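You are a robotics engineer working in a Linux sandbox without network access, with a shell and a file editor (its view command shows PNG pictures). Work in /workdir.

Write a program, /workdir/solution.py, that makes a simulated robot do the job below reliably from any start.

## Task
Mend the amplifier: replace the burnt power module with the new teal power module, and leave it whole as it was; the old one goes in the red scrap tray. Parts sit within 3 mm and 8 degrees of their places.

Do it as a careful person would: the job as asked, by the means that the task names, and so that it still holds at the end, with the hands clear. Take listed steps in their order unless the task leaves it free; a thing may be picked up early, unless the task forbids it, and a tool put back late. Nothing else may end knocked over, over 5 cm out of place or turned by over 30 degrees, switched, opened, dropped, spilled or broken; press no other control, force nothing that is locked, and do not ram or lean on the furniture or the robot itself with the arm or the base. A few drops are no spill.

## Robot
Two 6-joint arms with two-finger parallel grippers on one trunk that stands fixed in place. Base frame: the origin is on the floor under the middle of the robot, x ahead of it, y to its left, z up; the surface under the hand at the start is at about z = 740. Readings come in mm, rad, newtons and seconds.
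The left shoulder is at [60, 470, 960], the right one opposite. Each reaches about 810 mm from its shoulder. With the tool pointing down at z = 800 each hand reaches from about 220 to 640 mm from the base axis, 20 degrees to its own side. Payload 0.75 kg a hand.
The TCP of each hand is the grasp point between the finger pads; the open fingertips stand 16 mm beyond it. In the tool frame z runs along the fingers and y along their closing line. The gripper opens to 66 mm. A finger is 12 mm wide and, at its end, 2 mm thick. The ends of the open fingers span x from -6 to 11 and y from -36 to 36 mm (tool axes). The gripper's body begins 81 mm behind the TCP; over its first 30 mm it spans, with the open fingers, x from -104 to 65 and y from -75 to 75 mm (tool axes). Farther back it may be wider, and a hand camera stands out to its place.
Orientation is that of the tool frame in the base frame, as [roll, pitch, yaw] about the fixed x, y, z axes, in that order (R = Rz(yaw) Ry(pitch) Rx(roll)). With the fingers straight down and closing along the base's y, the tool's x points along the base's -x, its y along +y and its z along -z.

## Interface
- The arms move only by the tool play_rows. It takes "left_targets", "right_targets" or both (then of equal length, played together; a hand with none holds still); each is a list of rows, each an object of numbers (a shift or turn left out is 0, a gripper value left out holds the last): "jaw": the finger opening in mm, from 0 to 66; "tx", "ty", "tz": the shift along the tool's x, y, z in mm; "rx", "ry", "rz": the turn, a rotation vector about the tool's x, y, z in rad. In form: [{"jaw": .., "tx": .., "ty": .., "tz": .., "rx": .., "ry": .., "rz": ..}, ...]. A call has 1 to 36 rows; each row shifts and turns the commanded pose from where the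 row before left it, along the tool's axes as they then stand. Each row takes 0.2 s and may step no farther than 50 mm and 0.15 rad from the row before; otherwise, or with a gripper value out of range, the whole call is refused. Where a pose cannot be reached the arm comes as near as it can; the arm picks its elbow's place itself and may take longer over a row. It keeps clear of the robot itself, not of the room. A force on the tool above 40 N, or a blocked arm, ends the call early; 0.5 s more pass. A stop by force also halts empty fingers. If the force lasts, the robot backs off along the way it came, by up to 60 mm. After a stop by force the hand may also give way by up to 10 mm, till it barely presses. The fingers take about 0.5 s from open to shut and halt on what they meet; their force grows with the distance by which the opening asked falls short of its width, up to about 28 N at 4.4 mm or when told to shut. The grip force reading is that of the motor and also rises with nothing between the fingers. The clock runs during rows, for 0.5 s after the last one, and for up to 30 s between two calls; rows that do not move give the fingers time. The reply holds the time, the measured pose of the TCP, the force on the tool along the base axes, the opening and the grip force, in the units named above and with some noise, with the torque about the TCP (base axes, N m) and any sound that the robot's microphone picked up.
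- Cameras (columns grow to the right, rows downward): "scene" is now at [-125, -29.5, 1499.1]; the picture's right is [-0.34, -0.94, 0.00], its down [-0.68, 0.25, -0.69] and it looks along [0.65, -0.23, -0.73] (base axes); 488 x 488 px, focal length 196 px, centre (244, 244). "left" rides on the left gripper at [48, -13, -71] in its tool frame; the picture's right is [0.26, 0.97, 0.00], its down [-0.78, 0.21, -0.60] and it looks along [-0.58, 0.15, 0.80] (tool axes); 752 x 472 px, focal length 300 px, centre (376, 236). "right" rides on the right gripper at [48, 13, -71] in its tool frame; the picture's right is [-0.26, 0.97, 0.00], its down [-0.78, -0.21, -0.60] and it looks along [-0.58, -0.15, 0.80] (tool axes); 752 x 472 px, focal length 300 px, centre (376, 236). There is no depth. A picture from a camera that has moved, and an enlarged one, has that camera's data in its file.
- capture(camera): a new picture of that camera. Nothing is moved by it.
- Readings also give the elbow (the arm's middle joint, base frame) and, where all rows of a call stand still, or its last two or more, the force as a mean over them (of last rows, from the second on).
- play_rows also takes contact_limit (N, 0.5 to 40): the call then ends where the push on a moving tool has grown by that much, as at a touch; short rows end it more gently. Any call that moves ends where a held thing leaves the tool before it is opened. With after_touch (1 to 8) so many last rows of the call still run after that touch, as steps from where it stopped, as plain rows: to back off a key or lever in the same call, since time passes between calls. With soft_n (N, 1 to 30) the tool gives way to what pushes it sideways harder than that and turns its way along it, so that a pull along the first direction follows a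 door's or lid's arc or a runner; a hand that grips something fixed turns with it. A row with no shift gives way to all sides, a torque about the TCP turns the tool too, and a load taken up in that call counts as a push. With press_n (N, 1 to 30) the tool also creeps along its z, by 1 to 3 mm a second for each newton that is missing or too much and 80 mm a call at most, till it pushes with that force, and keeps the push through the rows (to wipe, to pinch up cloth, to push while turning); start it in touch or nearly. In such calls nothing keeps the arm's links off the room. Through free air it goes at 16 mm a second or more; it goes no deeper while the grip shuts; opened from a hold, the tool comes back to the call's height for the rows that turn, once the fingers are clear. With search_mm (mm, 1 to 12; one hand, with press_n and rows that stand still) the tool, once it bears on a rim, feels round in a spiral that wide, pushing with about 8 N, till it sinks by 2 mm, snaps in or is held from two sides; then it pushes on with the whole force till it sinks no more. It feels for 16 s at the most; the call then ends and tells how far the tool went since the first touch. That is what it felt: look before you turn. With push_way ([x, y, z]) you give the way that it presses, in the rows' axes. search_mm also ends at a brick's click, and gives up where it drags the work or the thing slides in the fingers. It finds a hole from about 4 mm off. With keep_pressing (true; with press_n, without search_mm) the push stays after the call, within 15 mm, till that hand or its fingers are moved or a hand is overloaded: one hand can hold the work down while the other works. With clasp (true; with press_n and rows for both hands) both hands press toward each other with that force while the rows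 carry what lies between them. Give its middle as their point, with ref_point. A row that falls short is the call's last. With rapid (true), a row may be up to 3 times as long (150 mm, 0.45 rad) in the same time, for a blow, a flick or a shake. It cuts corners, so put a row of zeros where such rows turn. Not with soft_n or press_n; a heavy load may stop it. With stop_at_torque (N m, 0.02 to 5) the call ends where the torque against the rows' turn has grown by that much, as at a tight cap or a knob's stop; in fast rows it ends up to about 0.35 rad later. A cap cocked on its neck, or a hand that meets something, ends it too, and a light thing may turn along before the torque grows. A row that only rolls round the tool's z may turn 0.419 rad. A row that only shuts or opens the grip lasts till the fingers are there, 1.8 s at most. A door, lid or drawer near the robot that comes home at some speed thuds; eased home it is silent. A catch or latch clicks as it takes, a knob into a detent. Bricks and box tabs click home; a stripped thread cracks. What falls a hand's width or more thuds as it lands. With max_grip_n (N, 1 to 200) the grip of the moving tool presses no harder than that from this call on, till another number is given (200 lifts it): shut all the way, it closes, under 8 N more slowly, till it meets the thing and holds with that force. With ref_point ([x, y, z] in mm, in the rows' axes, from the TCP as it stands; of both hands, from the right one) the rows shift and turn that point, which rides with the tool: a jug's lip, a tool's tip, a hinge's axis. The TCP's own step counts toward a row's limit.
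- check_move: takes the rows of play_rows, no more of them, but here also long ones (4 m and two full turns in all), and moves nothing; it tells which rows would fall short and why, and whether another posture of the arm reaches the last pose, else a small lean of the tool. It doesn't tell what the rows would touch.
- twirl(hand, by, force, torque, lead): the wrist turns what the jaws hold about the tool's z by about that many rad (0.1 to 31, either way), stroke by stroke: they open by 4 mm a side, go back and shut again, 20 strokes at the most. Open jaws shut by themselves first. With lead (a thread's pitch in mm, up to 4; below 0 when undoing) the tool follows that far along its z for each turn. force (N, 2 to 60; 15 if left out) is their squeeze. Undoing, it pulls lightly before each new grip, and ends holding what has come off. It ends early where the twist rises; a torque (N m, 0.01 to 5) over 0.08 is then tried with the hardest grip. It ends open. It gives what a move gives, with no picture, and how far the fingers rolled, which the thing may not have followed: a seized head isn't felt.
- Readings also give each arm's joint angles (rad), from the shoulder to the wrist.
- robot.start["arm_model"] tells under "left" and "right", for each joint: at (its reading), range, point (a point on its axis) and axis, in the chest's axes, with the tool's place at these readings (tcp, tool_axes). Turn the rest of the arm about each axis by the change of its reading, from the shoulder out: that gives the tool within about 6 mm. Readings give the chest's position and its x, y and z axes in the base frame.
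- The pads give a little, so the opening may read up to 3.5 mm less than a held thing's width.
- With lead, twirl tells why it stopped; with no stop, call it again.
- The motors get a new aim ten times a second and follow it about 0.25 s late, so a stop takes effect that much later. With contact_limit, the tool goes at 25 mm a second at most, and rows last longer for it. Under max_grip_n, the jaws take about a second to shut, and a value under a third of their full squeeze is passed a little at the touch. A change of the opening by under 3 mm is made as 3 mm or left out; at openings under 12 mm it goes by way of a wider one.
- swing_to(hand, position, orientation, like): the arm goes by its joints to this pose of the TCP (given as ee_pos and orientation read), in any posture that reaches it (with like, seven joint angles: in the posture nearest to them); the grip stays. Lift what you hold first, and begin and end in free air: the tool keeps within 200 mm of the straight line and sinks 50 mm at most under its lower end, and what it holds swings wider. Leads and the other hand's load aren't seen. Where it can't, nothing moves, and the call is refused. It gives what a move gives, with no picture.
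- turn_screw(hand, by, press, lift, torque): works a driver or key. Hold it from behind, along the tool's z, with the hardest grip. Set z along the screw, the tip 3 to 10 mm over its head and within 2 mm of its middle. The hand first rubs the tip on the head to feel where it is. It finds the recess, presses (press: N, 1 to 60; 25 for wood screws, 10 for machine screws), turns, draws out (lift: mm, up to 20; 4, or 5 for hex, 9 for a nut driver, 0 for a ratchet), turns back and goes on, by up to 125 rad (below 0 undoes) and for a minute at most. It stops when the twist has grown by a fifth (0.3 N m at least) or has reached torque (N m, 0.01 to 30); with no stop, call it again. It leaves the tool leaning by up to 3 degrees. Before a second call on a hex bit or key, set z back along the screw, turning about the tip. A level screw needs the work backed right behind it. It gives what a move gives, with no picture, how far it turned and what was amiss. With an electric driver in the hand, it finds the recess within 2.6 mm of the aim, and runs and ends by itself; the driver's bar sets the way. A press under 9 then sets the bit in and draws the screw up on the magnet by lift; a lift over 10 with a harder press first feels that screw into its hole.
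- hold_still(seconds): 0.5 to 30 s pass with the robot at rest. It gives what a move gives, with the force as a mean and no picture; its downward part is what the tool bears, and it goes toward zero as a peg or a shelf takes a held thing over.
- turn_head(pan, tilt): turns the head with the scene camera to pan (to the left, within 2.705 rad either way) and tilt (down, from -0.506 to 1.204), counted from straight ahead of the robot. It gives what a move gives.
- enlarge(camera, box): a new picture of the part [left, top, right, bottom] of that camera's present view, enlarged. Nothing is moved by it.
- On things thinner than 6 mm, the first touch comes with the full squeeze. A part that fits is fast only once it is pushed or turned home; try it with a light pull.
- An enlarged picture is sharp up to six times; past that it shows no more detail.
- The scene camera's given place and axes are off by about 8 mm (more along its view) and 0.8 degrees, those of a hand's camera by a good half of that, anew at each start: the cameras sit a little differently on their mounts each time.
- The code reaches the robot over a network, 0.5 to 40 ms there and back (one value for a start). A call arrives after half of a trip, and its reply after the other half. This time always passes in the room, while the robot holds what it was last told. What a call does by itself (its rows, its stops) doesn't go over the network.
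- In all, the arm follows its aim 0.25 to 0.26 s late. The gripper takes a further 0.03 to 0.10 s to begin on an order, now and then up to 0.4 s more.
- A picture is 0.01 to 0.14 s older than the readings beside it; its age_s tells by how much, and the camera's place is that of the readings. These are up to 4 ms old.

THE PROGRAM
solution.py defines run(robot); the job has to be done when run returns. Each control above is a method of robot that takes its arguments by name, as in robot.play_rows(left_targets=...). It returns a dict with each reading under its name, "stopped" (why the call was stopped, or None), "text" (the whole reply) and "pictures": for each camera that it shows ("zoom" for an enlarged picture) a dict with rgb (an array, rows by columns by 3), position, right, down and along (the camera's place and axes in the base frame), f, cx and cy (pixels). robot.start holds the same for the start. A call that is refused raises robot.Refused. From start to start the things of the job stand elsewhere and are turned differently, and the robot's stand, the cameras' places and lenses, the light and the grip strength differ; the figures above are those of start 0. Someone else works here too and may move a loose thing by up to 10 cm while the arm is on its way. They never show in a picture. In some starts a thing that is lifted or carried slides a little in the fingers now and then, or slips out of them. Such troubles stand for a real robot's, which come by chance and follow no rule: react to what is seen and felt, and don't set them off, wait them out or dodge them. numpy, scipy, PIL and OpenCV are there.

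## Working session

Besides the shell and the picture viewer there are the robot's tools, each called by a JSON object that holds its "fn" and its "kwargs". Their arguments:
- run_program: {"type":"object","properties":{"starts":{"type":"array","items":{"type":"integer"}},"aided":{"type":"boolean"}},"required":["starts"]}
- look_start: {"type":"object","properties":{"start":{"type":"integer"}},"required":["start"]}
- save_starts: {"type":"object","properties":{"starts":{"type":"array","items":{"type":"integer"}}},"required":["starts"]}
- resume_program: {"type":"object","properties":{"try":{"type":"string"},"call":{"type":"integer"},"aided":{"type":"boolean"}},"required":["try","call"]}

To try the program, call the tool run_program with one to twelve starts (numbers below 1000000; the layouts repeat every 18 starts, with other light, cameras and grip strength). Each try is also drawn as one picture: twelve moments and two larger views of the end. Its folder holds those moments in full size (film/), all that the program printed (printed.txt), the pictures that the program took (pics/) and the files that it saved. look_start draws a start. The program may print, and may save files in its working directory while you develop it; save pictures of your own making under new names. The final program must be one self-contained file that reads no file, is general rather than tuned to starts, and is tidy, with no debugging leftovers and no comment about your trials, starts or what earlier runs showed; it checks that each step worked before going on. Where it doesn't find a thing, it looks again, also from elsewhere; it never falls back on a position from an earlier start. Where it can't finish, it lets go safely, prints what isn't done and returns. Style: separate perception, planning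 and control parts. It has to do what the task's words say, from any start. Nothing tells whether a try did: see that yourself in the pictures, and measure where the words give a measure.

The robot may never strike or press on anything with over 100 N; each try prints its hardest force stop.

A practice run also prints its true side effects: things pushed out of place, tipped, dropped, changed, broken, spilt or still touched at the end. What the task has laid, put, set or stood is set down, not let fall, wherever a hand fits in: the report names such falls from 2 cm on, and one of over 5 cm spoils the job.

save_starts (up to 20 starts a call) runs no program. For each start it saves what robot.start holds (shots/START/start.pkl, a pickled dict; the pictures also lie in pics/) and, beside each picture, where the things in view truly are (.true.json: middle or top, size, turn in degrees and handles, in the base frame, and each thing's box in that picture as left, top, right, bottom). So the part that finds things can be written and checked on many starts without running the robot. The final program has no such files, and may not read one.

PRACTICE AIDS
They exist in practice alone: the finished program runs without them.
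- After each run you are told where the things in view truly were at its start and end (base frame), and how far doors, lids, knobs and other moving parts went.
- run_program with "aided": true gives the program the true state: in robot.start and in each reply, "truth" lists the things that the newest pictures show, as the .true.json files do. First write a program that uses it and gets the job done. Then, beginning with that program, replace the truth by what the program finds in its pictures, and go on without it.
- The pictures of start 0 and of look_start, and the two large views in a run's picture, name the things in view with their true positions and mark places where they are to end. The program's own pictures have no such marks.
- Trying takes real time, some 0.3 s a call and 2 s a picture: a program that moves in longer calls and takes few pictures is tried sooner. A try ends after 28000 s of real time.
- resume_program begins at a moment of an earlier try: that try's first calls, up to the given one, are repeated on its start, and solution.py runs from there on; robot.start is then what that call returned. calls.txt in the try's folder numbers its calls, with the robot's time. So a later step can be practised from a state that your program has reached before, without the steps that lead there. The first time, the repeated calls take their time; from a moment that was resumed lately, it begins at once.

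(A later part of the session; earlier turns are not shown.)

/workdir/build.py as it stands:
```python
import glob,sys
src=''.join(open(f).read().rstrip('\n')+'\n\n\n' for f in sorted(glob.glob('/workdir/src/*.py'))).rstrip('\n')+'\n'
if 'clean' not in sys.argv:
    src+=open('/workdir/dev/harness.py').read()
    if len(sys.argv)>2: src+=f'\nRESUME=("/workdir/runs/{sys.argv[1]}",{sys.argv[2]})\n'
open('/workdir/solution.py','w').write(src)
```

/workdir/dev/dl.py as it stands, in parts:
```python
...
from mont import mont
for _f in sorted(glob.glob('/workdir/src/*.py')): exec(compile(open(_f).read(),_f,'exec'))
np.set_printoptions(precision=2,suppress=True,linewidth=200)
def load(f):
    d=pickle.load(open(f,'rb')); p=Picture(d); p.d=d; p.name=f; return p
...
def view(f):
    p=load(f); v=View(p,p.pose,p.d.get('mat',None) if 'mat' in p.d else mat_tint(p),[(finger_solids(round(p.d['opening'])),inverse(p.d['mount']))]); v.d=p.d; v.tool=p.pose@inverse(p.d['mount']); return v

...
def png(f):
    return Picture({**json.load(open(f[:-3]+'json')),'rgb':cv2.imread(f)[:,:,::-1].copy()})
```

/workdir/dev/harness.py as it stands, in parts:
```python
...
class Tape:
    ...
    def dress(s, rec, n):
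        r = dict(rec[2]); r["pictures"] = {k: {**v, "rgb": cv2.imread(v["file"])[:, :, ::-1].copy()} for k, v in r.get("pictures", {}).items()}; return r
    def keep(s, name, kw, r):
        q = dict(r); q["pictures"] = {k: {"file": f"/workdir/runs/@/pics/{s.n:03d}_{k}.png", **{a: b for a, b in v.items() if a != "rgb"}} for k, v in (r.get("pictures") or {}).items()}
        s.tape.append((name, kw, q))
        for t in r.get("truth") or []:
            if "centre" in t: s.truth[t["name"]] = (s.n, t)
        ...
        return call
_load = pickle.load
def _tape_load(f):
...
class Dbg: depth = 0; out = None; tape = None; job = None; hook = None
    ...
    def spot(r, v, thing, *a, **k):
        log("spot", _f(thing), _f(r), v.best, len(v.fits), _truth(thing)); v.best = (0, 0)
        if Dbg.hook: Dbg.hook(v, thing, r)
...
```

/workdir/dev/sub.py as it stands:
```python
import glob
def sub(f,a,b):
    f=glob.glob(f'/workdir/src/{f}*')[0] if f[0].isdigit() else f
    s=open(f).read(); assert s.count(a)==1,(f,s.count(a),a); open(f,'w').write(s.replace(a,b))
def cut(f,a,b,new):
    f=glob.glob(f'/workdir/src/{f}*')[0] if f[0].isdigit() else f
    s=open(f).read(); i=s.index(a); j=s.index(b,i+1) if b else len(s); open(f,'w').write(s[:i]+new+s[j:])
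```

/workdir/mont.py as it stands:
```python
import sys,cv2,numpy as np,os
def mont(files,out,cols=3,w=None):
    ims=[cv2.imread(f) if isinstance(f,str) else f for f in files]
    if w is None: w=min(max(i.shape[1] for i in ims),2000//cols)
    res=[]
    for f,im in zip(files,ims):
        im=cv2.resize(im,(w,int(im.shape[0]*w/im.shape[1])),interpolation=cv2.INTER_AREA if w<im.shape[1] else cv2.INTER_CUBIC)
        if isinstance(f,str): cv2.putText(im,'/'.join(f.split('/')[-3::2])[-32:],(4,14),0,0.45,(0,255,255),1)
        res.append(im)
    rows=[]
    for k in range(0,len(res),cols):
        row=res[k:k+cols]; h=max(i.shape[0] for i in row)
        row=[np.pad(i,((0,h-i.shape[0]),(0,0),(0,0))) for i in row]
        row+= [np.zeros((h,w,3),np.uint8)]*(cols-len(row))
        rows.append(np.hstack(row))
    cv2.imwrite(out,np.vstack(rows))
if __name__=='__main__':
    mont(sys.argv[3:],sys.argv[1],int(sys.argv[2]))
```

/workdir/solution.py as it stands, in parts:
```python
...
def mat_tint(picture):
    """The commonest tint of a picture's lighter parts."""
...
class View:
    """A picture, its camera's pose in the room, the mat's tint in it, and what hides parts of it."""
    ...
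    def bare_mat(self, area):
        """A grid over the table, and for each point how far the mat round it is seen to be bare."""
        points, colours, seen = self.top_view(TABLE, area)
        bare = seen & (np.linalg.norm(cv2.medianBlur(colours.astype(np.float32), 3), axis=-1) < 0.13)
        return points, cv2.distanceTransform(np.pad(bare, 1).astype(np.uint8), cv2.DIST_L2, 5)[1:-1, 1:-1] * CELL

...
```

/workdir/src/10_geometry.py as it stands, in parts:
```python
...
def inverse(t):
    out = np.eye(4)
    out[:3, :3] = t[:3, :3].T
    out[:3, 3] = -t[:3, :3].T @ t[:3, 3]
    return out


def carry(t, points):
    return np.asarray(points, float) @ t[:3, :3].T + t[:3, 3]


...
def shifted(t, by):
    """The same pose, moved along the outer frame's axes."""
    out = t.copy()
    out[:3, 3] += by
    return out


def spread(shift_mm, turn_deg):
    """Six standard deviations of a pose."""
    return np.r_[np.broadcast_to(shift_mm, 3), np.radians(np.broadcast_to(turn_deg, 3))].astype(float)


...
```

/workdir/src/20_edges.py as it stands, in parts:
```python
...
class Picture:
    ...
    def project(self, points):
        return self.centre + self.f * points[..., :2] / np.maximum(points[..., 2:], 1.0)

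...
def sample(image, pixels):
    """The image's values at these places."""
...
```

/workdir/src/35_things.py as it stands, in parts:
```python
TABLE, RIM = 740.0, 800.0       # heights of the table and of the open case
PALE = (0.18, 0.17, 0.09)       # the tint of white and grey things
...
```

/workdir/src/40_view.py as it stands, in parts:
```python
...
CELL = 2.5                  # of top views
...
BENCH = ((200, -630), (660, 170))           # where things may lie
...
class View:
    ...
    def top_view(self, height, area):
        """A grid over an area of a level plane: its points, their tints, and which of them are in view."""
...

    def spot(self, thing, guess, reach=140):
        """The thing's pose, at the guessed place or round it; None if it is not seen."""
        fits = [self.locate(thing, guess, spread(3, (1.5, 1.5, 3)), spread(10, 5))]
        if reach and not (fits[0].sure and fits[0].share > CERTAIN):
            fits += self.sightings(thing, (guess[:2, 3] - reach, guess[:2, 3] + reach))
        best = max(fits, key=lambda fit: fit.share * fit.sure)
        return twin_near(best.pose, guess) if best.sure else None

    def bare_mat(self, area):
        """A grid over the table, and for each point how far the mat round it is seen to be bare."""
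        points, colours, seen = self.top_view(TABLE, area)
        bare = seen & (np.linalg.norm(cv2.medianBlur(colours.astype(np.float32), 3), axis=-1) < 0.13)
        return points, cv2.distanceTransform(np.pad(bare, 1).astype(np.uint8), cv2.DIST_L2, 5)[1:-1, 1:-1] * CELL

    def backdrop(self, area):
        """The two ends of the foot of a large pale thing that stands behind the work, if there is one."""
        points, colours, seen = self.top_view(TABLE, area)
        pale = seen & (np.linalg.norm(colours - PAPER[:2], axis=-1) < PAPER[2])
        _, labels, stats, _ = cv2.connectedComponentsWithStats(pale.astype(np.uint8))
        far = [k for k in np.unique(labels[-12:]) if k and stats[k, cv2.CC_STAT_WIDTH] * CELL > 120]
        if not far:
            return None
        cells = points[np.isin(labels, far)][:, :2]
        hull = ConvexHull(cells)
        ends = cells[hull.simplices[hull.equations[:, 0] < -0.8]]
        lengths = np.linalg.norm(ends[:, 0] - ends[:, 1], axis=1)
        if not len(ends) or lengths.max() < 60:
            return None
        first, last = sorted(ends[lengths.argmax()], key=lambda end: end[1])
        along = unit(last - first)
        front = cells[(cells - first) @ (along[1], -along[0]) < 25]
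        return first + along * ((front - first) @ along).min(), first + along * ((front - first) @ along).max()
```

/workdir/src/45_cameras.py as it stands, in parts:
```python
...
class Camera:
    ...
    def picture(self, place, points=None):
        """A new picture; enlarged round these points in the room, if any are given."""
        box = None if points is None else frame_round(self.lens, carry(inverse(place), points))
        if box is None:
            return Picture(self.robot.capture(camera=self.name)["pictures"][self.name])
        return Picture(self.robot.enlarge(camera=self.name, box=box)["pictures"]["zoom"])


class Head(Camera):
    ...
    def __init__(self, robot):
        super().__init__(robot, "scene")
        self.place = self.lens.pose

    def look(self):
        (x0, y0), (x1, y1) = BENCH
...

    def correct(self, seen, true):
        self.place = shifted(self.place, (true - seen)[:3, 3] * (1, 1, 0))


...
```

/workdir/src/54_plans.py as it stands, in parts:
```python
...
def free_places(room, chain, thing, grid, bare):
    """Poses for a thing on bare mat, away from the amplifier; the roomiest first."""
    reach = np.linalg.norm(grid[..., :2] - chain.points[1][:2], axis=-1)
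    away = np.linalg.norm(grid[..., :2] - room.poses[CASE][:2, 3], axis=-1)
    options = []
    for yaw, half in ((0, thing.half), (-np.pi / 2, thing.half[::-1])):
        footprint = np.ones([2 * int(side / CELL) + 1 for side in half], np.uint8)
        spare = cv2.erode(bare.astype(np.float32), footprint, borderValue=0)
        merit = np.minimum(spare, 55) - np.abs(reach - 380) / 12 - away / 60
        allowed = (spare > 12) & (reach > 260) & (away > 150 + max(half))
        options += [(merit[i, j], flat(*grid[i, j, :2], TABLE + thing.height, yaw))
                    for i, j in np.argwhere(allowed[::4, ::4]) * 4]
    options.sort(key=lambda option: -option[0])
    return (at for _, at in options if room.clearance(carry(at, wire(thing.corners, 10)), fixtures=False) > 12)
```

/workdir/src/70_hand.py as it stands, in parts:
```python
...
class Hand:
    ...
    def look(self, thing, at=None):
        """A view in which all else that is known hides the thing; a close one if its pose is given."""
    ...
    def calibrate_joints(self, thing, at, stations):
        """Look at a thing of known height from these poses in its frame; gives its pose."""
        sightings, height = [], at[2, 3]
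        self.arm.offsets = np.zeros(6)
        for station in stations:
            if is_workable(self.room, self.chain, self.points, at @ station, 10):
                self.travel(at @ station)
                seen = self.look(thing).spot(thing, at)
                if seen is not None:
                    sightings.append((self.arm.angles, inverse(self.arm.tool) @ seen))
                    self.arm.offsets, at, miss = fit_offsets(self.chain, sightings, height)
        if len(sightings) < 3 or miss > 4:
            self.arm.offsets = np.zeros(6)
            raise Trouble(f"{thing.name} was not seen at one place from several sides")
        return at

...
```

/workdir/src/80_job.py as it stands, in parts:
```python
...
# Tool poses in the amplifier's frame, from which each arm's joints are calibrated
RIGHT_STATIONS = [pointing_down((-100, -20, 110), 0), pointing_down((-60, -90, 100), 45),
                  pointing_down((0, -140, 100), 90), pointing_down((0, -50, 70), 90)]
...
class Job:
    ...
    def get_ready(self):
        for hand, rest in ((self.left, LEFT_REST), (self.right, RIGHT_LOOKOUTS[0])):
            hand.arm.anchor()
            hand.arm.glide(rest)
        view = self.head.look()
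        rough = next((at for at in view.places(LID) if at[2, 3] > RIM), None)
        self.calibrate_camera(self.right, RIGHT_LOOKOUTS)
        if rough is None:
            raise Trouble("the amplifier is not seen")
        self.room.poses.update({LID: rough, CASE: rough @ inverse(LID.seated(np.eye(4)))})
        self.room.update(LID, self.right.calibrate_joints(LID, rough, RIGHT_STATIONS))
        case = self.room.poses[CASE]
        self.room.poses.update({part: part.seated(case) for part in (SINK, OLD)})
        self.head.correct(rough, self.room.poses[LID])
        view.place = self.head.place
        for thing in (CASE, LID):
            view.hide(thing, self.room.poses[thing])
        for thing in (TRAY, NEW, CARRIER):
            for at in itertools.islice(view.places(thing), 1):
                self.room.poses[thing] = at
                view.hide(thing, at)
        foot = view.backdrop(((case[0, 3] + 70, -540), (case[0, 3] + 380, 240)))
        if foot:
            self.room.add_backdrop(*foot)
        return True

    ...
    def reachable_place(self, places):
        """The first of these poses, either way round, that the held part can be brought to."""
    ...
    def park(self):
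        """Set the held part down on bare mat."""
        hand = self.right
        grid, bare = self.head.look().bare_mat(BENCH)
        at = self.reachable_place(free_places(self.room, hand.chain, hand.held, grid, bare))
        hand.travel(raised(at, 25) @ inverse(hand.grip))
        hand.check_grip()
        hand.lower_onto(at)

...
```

```bash
cd /workdir; cut -c1-170 runs/021_start4/log.txt | head -90; cat > dev/replay.py <<'E'
"""replay a try offline with the present sources: replay(run, upto) -> namespace"""
import glob,sys,io
def replay(name,upto=10**9,hook=None,out='/workdir/tmp/replay.txt',own=False):
    src=open(f'/workdir/runs/{name}/solution.py').read() if own else ''.join(open(f).read()+'\n\n' for f in sorted(glob.glob('/workdir/src/*.py')))+open('/workdir/dev/harness.py').read()
    import types; m=types.ModuleType('sol'); sys.modules['sol']=m; g=m.__dict__; exec(compile(src,'sol','exec'),g)
    g['Dbg'].hook=hook
    class Stop:
        Refused=type('Refused',(Exception,),{})
        def __bool__(s): return False
        def __getattr__(s,n): raise SystemExit('stop')
    try: g['run'](Stop(),f'/workdir/runs/{name}',upto,out)
    except SystemExit as e: print('replay:',e)
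    import pickle; pickle.load=g['_load']
    return m
E
cat > dev/t22.py <<'E'
from replay import replay
import cv2,numpy as np
m=replay('021_start4',104); j=m.Dbg.job
import json
from dl import png
import glob
fs=[f for f in sorted(glob.glob('runs/021_start4/pics/*zoom.png')) if json.load(open(f[:-3]+'json'))['position'][2]>1400]
ims=[]
for f in fs[:3]:
    p=png(f); v=m.View(p,j.head.place,m.mat_tint(p)); g,b=v.bare_mat(m.BENCH)
    ims+=[p.rgb[:,:,::-1].copy(),cv2.cvtColor(np.clip(b*4+60*(b>0),0,255).astype('u1')[::-1,::-1],cv2.COLOR_GRAY2BGR)]
from mont import mont
mont(ims,'tmp/m.png',3,500)
E
PYTHONPATH=$PYTHONPATH:dev python3 dev/t22.py
```

```text
   0 persist find the amplifier
   0  get_ready
   2   l glide [282.3 299.4 1003.0 y-0.1 t0.3] miss -2.3 0.6 -3.0 0.3 0.1 0.1 F [ 8 -7  2] w 66.0
   4   r glide [302.5 -479.5 922.6 y-0.2 t0.1] miss -2.5 -0.5 -2.6 -0.1 0.1 0.2 F [0 1 5] w 66.0
   5   calibrate_camera
   6    r glide [300.4 -479.6 920.3 y0.2 t0.1] miss -0.4 -0.4 -0.3 -0.1 0.1 -0.2 F [11  1 -1] w 66.0
   6    calibrate_camera
   7     r jaws [299.7 -480.3 919.8 y0.3 t0.0] miss  F [10  1  0] w 30.0
   9     r jaws [299.6 -480.5 919.8 y0.3 t0.1] miss  F [ 8 -2 -1] w 66.0
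  10   calibrate_joints lid [395.7 -44.0 802.0 y-0.8 t0.0]
  11    r glide [295.6 -64.3 909.2 y-0.7 t0.4] miss -0.1 1.7 2.8 0.3 0.2 -0.1 F [ -7 -13  -2] w 66.0
  12    spot lid None (0.62, 275) 2 true(405 -30 810 y0 t0)
  13    r glide [334.1 -133.2 900.5 y43.9 t0.2] miss 0.4 0.0 1.5 0.2 0.0 0.3 F [ 9 11 -1] w 66.0
  14    spot lid [404.7 -23.6 802.1 y1.7 t2.1] (1.0, 340) 2 true(405 -30 810 y0 t0)
  14    offsets [-0.0 -0.3 -0.0  1.7  1.6 -0.0] [394.8 -24.9 802.0 y1.1 t0.0] miss 0.0
  15    r glide [397.2 -166.2 902.7 y91.2 t0.1] miss 0.2 1.3 -0.7 0.0 -0.1 -0.2 F [-11  -8  -1] w 66.0
  16    spot lid [394.9 -25.0 802.8 y0.9 t0.3] (0.93, 470) 1 true(405 -30 810 y0 t0)
  16    offsets [-0.0 -0.2 -0.1  1.7  1.8 -0.0] [394.6 -25.2 802.0 y1.0 t0.0] miss 0.6
  17    r glide [394.6 -75.6 871.9 y91.2 t0.2] miss 0.8 0.4 0.1 -0.2 0.1 -0.2 F [ -8 -12   0] w 66.0
  18    spot lid [395.2 -25.6 801.9 y0.9 t0.1] (1.0, 449) 1 true(405 -30 810 y0 t0)
  18    offsets [-0.0 -0.2 -0.2  1.8  1.8  0.3] [395.4 -25.2 802.0 y0.7 t0.0] miss 0.6
  18 persist take off the lid
  18  set_aside lid
  18   observe lid
  19    r glide [395.7 -77.4 878.9 y90.1 t0.3] miss -0.3 -1.8 -1.9 -0.3 0.2 -0.1 F [11 13 -3] w 66.0
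  20    spot lid [395.4 -24.9 801.8 y0.7 t0.1] (0.99, 455) 1 true(405 -30 810 y0 t0)
  20   pick lid
  20    close_on lid
  20     grasp[0.0 2.8 20.0 y90.0 t0.0] w14 o28 True
  21     r jaws [395.5 -78.1 879.4 y90.0 t0.3] miss  F [12 14 -2] w 28.1
  22     r glide [394.2 -25.7 855.9 y90.5 t0.7] miss 1.1 3.6 0.9 0.6 -0.3 0.2 F [-11 -15   0] w 28.1
  23     spot lid [395.8 -25.5 801.3 y0.8 t0.1] (0.98, 261) 1 true(405 -30 810 y0 t0)
  24     r settle [396.6 -21.8 857.4 y90.7 t0.1] miss -0.9 -0.9 -1.2 -0.0 -0.0 0.1 F [-6 -8  2] w 28.1 True
  25     r glide [397.2 -21.4 821.7 y90.7 t0.5] miss -1.4 -1.3 -0.4 -0.4 0.3 0.1 F [-1 -1  4] w 28.1
  28     r settle [396.1 -22.5 821.0 y90.7 t0.3] miss -0.4 -0.2 0.3 0.1 -0.2 0.2 F [-11 -16   1] w 28.1 True
  29     spot lid [396.0 -25.7 801.3 y0.8 t0.1] (0.93, 232) 1 true(405 -30 810 y0 t0)
  29     r settle [396.1 -22.5 821.0 y90.7 t0.3] miss -0.1 -0.3 0.3 0.1 -0.2 0.2 F [-11 -16   1] w 28.1 True
  30     r jaws [396.0 -22.4 821.1 y90.7 t0.7] miss  F [-11 -16   0] w 11.9
  30    unplug 12
  31     r lean 2 [395.3 -22.1 823.3 y90.6 t0.7] miss 0.7 -0.4 -2.2 0.2 0.2 0.2 F [12 14 -5] w 11.9 pop
  31    lift T[396.0 -22.4 821.1 y90.7 t0.7]
  32     r glide [393.9 -22.7 857.9 y90.7 t0.8] miss 2.1 0.3 3.2 0.2 -0.0 0.0 F [ 2  2 -8] w 11.9
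  33     grip 0.1 -0.5 0.2 0.6 -0.4 0.0 load [393.9 -26.2 838.1 y0.7 t0.1] true(403 -31 847 y0 t0)
  33   park
  35    r glide [325.4 -446.1 795.6 y89.8 t0.9] miss -5.3 -0.4 -2.4 0.3 0.6 0.1 F [2 1 5] w 11.9
  36    grip 0.1 -0.5 0.2 0.6 -0.3 -0.0 load [325.5 -449.7 775.8 y-0.2 t0.7] true(330 -454 783 y-1 t1)
  36    lower_onto [320.0 -450.0 748.4 y0.0 t0.0]
  39     r settle [321.0 -447.5 787.5 y90.1 t0.9] miss -1.0 0.9 0.7 0.2 -0.0 -0.1 F [ 0 -2  3] w 11.9 True
  40     r glide [320.6 -445.5 773.6 y90.0 t0.9] miss -0.5 -1.1 -0.4 -0.1 -0.4 -0.0 F [-1 -2  4] w 11.9
  41     r lean -2 [320.7 -445.4 768.9 y90.1 t0.6] miss -0.6 -1.1 -0.8 -0.1 -0.0 -0.1 F [1 2 8] w 11.9 pop
  42     r lean -5 [320.7 -445.5 768.7 y90.1 t0.5] miss -0.6 -1.0 -0.6 -0.1 0.1 -0.1 F [ 2  2 16] w 11.9 pop
  43     r lean -8 [320.8 -445.6 768.5 y90.1 t0.4] miss -0.7 -0.9 -0.4 -0.2 0.1 -0.1 F [ 2  1 21] w 11.9 pop
  43     let_go
  44      back_off
  45       r jaws [321.1 -446.5 768.6 y90.1 t0.4] miss  F [ 0  0 -1] w 27.7
  46       r glide [319.5 -447.4 802.3 y90.3 t0.3] miss 1.7 1.1 1.3 -0.1 -0.0 -0.1 F [ 0 -1 -9] w 27.7
  46  set_aside lid
  46   observe lid
  47    r glide [319.9 -503.5 838.3 y89.8 t0.2] miss 0.8 0.6 0.3 0.0 -0.2 0.2 F [-5  2 -1] w 27.7
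  48    spot lid [320.5 -448.2 750.0 y0.1 t0.4] (0.98, 374) 1 true(325 -453 756 y0 t0)
  48 persist take off the heat sink
  48  set_aside heat sink
  48   observe heat sink
  48    observe amplifier
  49     r glide [395.5 -81.5 873.3 y89.9 t0.2] miss 0.5 1.8 1.0 -0.1 0.1 0.1 F [ -9 -13   0] w 27.7
  50     spot amplifier [394.9 -25.5 799.9 y0.3 t0.1] (0.95, 220) 1 true(398 -30 770 y0 t0)
  51    spot heat sink [395.2 -53.5 772.2 y0.3 t0.4] (0.99, 390) 1 true(404 -58 782 y0 t0)
  51   pick heat sink
  51    close_on heat sink
  51     grasp[0.0 2.8 20.0 y90.0 t0.0] w40 o54 True
  52     r jaws [395.7 -81.1 873.8 y90.0 t0.2] miss  F [-3 -4  2] w 53.8
  53     r glide [392.7 -49.9 829.0 y90.4 t0.1] miss 2.5 -0.8 -1.9 0.1 0.0 -0.1 F [-6 -9  3] w 53.8
  54     spot heat sink [395.7 -54.0 771.6 y0.4 t0.3] (1.0, 464) 1 true(404 -58 782 y0 t0)
  56     r settle [395.8 -50.0 826.3 y90.4 t0.2] miss -0.1 -1.2 0.4 0.2 -0.1 -0.1 F [-8 -8  2] w 53.8 True
  57     r glide [397.3 -49.7 794.1 y90.3 t0.1] miss -1.7 -1.5 -2.5 0.1 -0.1 0.1 F [2 2 5] w 53.8
  59     r settle [396.0 -51.2 790.5 y90.3 t0.3] miss -0.4 0.0 1.1 0.2 -0.2 0.1 F [-7 -8  2] w 53.8 True
  60     spot heat sink [395.9 -54.1 771.9 y0.4 t0.3] (0.95, 458) 1 true(404 -58 782 y0 t0)
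  60     r settle [396.0 -51.2 790.5 y90.3 t0.3] miss -0.1 -0.1 1.3 0.2 -0.2 0.1 F [-7 -8  2] w 53.8 True
  61     r jaws [395.9 -51.3 790.6 y90.3 t0.4] miss  F [-6 -5  4] w 39.3
  61    unplug 12
  62     r lean 2 [395.8 -51.2 790.7 y90.4 t0.3] miss 0.1 -0.1 -0.2 -0.0 0.1 -0.1 F [ 6  7 -7] w 39.3
  63     r lean 4 [395.9 -50.9 792.6 y90.3 t0.3] miss 0.0 -0.4 -2.1 -0.0 0.1 -0.0 F [-4 -3 -7] w 39.3 pop
  63    lift T[395.9 -51.3 790.6 y90.3 t0.4]
  64     r glide [393.0 -53.4 834.9 y90.3 t1.0] miss 2.9 2.1 5.9 0.4 -0.5 -0.1 F [ 1  0 -7] w 39.3
  65     grip 0.1 0.1 1.4 0.3 -0.2 0.1 load [392.8 -56.4 816.3 y0.4 t0.7] true(402 -61 827 y0 t1)
  65   park
  66    !! park Trouble('there is no place within reach for the heat sink')
  66  recover
  66   end_brace
  67   r glide [393.1 -53.4 839.2 y90.4 t0.9] miss -0.1 -0.1 1.7 -0.1 0.1 -0.0 F [ 2  2 -7] w 39.3
ecent call last):
  File "sol", line 1681, in run
  File "sol", line 1319, in run
  File "sol", line 1642, in w
  File "sol", line 1331, in persist
  File "sol", line 1642, in w
  File "sol", line 1344, in get_ready
  File "sol", line 711, in look
  File "sol", line 699, in picture
  File "sol", line 1610, in call
  File "sol", line 1597, in dress
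TypeError: 'NoneType' object is not subscriptable
[ WARN:0@0.369] global loadsave.cpp:275 findDecoder imread_('/workdir/runs/021_start4/pics/005_zoom.png'): can't open/read file: check file path/integrity
```

```bash
cd /workdir; ls runs/021_start4/pics | grep png | tr '\n' ' '; PYTHONPATH=$PYTHONPATH:dev python3 - <<'E'
from sub import *
sub('/workdir/dev/harness.py','''cv2.imread(v["file"])[:, :, ::-1].copy()''','''cv2.imdecode(v["png"], 1)''')
sub('/workdir/dev/harness.py','''"file": f"/workdir/runs/@/pics/{s.n:03d}_{k}.png", **{a: b for a, b in v.items() if a != "rgb"}}''','''**{a: b for a, b in v.items() if a != "rgb"}, "png": v["png"] if "png" in v else cv2.imencode(".png", np.ascontiguousarray(v["rgb"]))[1]}''')
cut('/workdir/dev/harness.py','_load = pickle.load','TRUE = ','')
sub('/workdir/dev/replay.py',"    import pickle; pickle.load=g['_load']\n",'')
E
sed -n 1,200p tmp/replay.txt | head -3; ls -la runs/021_start4
```

```text
000_left.png 000_right.png 000_scene.png 006_zoom.png 009_right.png 011_right.png 014_right.png 016_right.png 019_right.png 021_right.png 024_right.png 027_right.png 034_right.png 039_right.png 040_zoom.png 042_right.png 057_right.png 059_right.png 060_zoom.png 064_zoom.png 071_zoom.png 077_zoom.png 078_zoom.png 081_zoom.png 085_zoom.png 088_zoom.png 092_zoom.png 095_zoom.png 098_zoom.png 102_zoom.png 105_zoom.png 109_zoom.png 112_zoom.png 115_zoom.png 119_zoom.png 122_zoom.png 126_zoom.png 129_zoom.png    0 persist find the amplifier
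   0  get_ready
   2   l glide [282.3 299.4 1003.0 y-0.1 t0.3] miss -2.3 0.6 -3.0 0.3 0.1 0.1 F [ 8 -7  2] w 66.0
total 1312
drwxr-xr-x  4 agent agent   4096 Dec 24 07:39 .
drwxr-xr-x 40 agent agent   4096 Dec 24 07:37 ..
-rw-r--r--  1 agent agent   2139 Jan  1  1970 calls.txt
drwxr-xr-x  2 agent agent   4096 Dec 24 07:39 film
-rw-r--r--  1 agent agent 912232 Jan  1  1970 film.png
-rw-r--r--  1 agent agent   9618 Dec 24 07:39 log.txt
drwxr-xr-x  2 agent agent   4096 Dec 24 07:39 pics
-rw-r--r--  1 agent agent   1273 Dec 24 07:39 printed.txt
-rw-r--r--  1 agent agent  75689 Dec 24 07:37 solution.py
-rw-r--r--  1 agent agent 315386 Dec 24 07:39 tape.pkl
```

```bash
cd /workdir; cat > dev/t22.py <<'E'
from dl import *
fs=[f for f in sorted(glob.glob('runs/021_start4/pics/*zoom.png')) if json.load(open(f[:-3]+'json'))['position'][2]>1400]
ims=[]
for f in fs[:3]:
    p=png(f); v=View(p,shifted(p.pose,(0,19,0)),mat_tint(p)); g,b=v.bare_mat(BENCH)
    ims+=[p.rgb[:,:,::-1].copy(),cv2.cvtColor(np.clip(b*3+60*(b>0),0,255).astype('u1')[::-1,::-1],cv2.COLOR_GRAY2BGR)]
ims=ims[::2]+ims[1::2]
p=png('runs/021_start4/pics/014_right.png'); ims.append(p.rgb[:,:,::-1].copy())
mont(ims,'tmp/m.png',3,560)
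E
PYTHONPATH=$PYTHONPATH:dev python3 dev/t22.py
```

```text
(no output)
```

View /workdir/tmp/m.png

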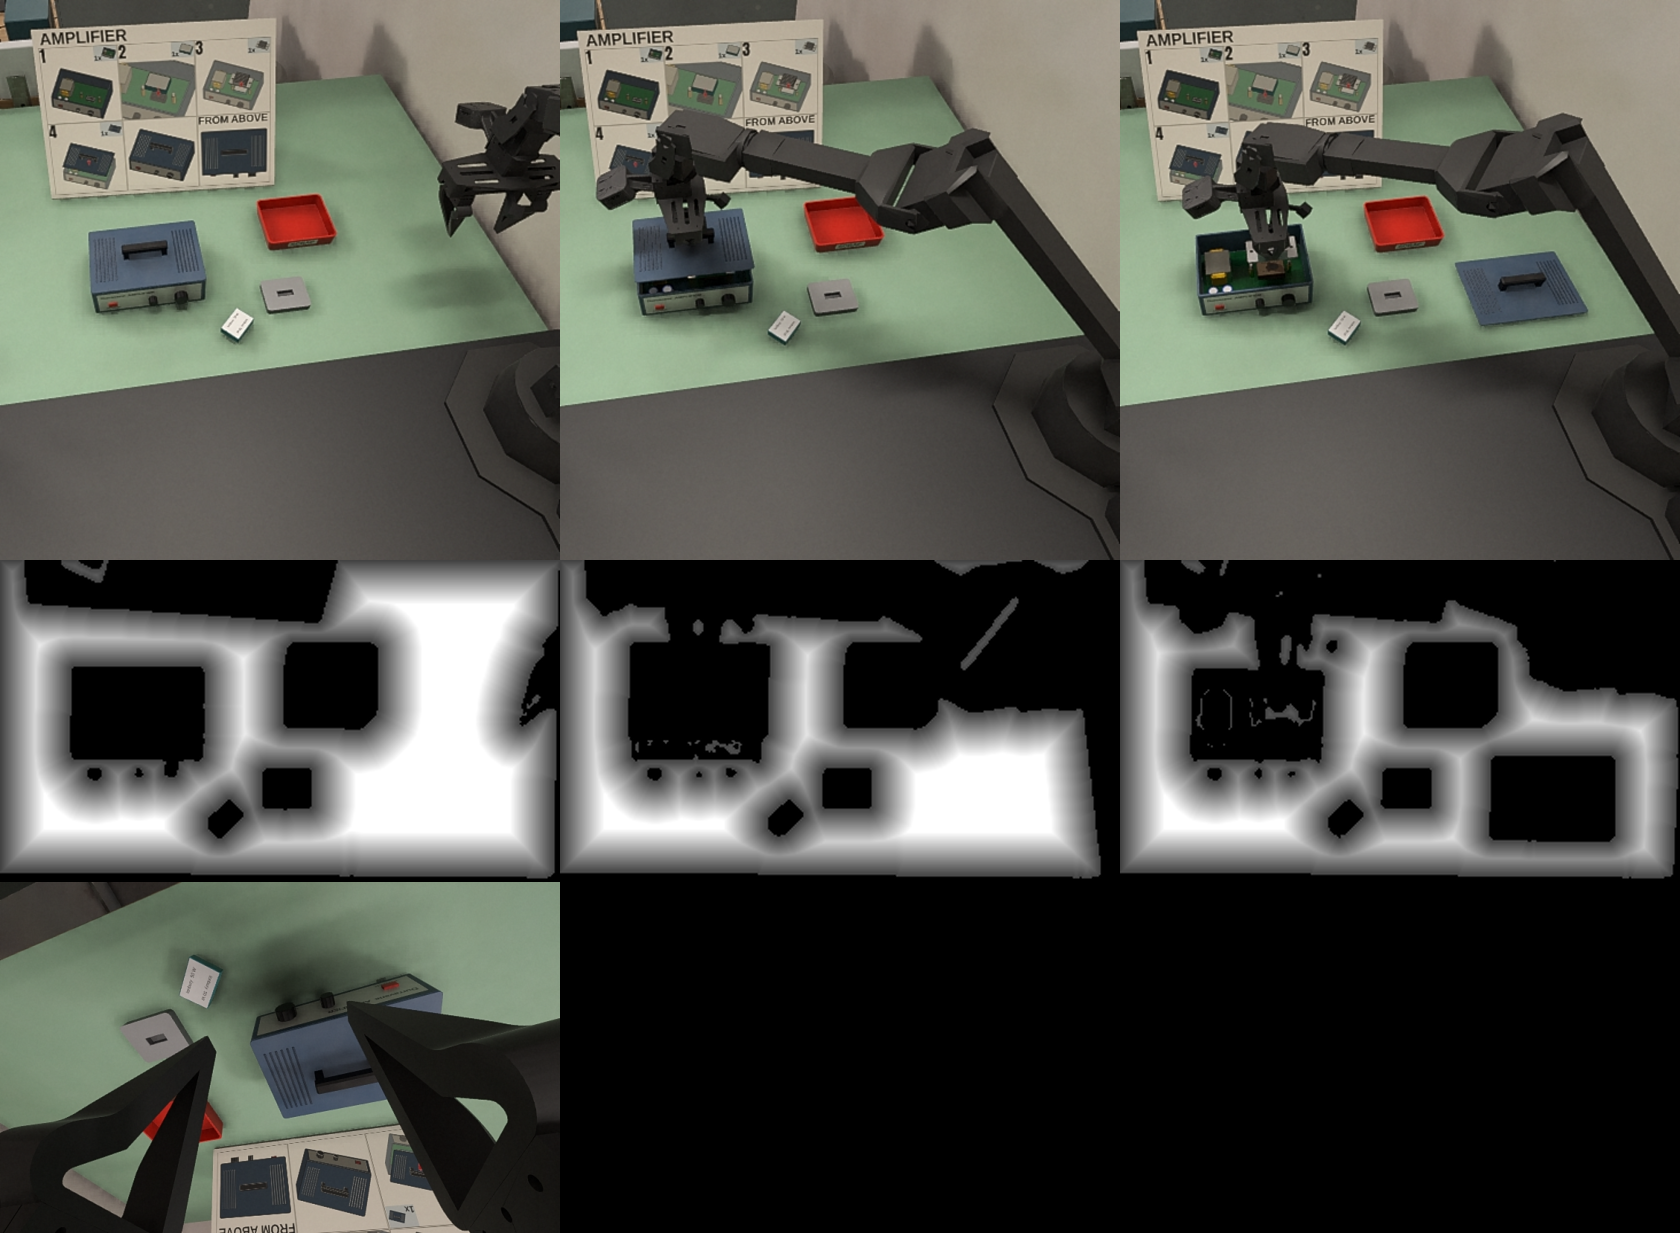

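```bash
cd /workdir; PYTHONPATH=$PYTHONPATH:dev python3 - <<'E'
from sub import *
cut('40','    def bare_mat','    def backdrop','''    def bare_mat(self):
        """A grid over the bench: where it shows bare mat, and where the dark grey robot is in the way."""
        points, colours, seen = self.top_view(TABLE, BENCH)
        colours = cv2.medianBlur(colours.astype(np.float32), 3)
        bare = seen & (np.linalg.norm(colours, axis=-1) < 0.13)
        light = sample(self.picture.plain[..., 1], self.picture.project(carry(inverse(self.place), points)))
        robot = (np.linalg.norm(colours - PALE[:2], axis=-1) < 0.12) & (light < 0.65 * np.median(light[bare]))
        robot = cv2.morphologyEx(robot.astype(np.uint8), cv2.MORPH_OPEN, np.ones((3, 3)))
        return points, bare, cv2.dilate(robot, np.ones((9, 9))) > 0

''')
sub('40','''    def spot(self, thing, guess, reach=140):''','''    def spot(self, thing, guess, reach=140, slack=spread(3, (1.5, 1.5, 3))):''')
sub('40','''spread(3, (1.5, 1.5, 3)), spread(10, 5))]''','''slack, 3 * slack)]''')
sub('45','''        self.place = self.lens.pose
''','''        self.place = self.lens.pose
        self.grid, self.bare = None, False
''')
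sub('45','''    def correct(self''','''    def map_mat(self, view):
        """Note where the mat is bare; what the robot hides stays as it was last seen."""
        self.grid, bare, hidden = view.bare_mat()
        self.bare = bare | (hidden & self.bare)

    def correct(self''')
sub('54','''    reach = np.linalg.norm(grid''','''    bare = cv2.distanceTransform(np.pad(bare, 1).astype(np.uint8), cv2.DIST_L2, 5)[1:-1, 1:-1] * CELL
    reach = np.linalg.norm(grid''')
sub('80','''        grid, bare = self.head.look().bare_mat(BENCH)
        at = self.reachable_place(free_places(self.room, hand.chain, hand.held, grid, bare))
''','''        self.head.map_mat(self.head.look())
        at = self.reachable_place(free_places(self.room, hand.chain, hand.held, self.head.grid, self.head.bare))
''')
sub('80','''        view.place = self.head.place
''','''        view.place = self.head.place
        self.head.map_mat(view)
''')
sub('80','(-100, -20, 110)','(-100, 10, 110)')
sub('70','.spot(thing, at)\n','.spot(thing, at, slack=spread(4, 1) if sightings else spread(12, 2.5))\n')
E
cat > dev/t22.py <<'E'
from dl import *
fs=[f for f in sorted(glob.glob('runs/021_start4/pics/*zoom.png')) if json.load(open(f[:-3]+'json'))['position'][2]>1400]
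ims=[]; B=False
for f in fs[:3]:
    p=png(f); v=View(p,shifted(p.pose,(0,19,0)),mat_tint(p)); g,b,h=v.bare_mat(); B=b|(h&B)
    ims+=[np.dstack([b*255,B*255,h*128]).astype('u1')[::-1,::-1].copy()]
mont(ims,'tmp/m.png',3,400)
E
PYTHONPATH=$PYTHONPATH:dev python3 dev/t22.py; python3 build.py
```

```text
(no output)
```

{"fn": "run_program", "kwargs": {"starts": [4], "aided": true}}

```text
start 4: the program ran to its end; ended at 369 s after 332 calls; force stops 0; side effects: none; picture: runs/022_start4/film.png
truly, at the start (base frame, mm): teal power module middle [288.0, -157.0, 750.0], turned 135.0 degrees; amplifier lid middle [405.0, -30.0, 810.0], turned -90.0 degrees; red scrap tray top [475.0, -300.0, 744.0], turned -90.0 degrees; amplifier middle [399.0, -30.0, 770.0], turned -90.0 degrees; module carrier middle [335.0, -245.0, 746.0], turned -90.0 degrees; red scrap tray middle [475.0, -300.0, 753.0], turned -90.0 degrees; leaflet middle [685.0, -87.0, 873.0], turned -94.0 degrees
truly, at the end (base frame, mm): teal power module middle [406.0, -57.0, 762.0], turned -89.0 degrees; heat sink middle [406.0, -57.0, 782.0], turned -89.0 degrees; amplifier lid middle [406.0, -29.0, 810.0], turned -89.0 degrees; burnt power module middle [477.0, -294.0, 754.0], turned -89.0 degrees; red scrap tray top [475.0, -300.0, 744.0], turned -90.0 degrees; module carrier middle [335.0, -245.0, 746.0], turned -90.0 degrees; red scrap tray middle [475.0, -300.0, 753.0], turned -90.0 degrees; amplifier middle [400.0, -29.0, 770.0], turned -89.0 degrees
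refit the lid: the amplifier is no longer seen where it was
The amplifier is mended.
```

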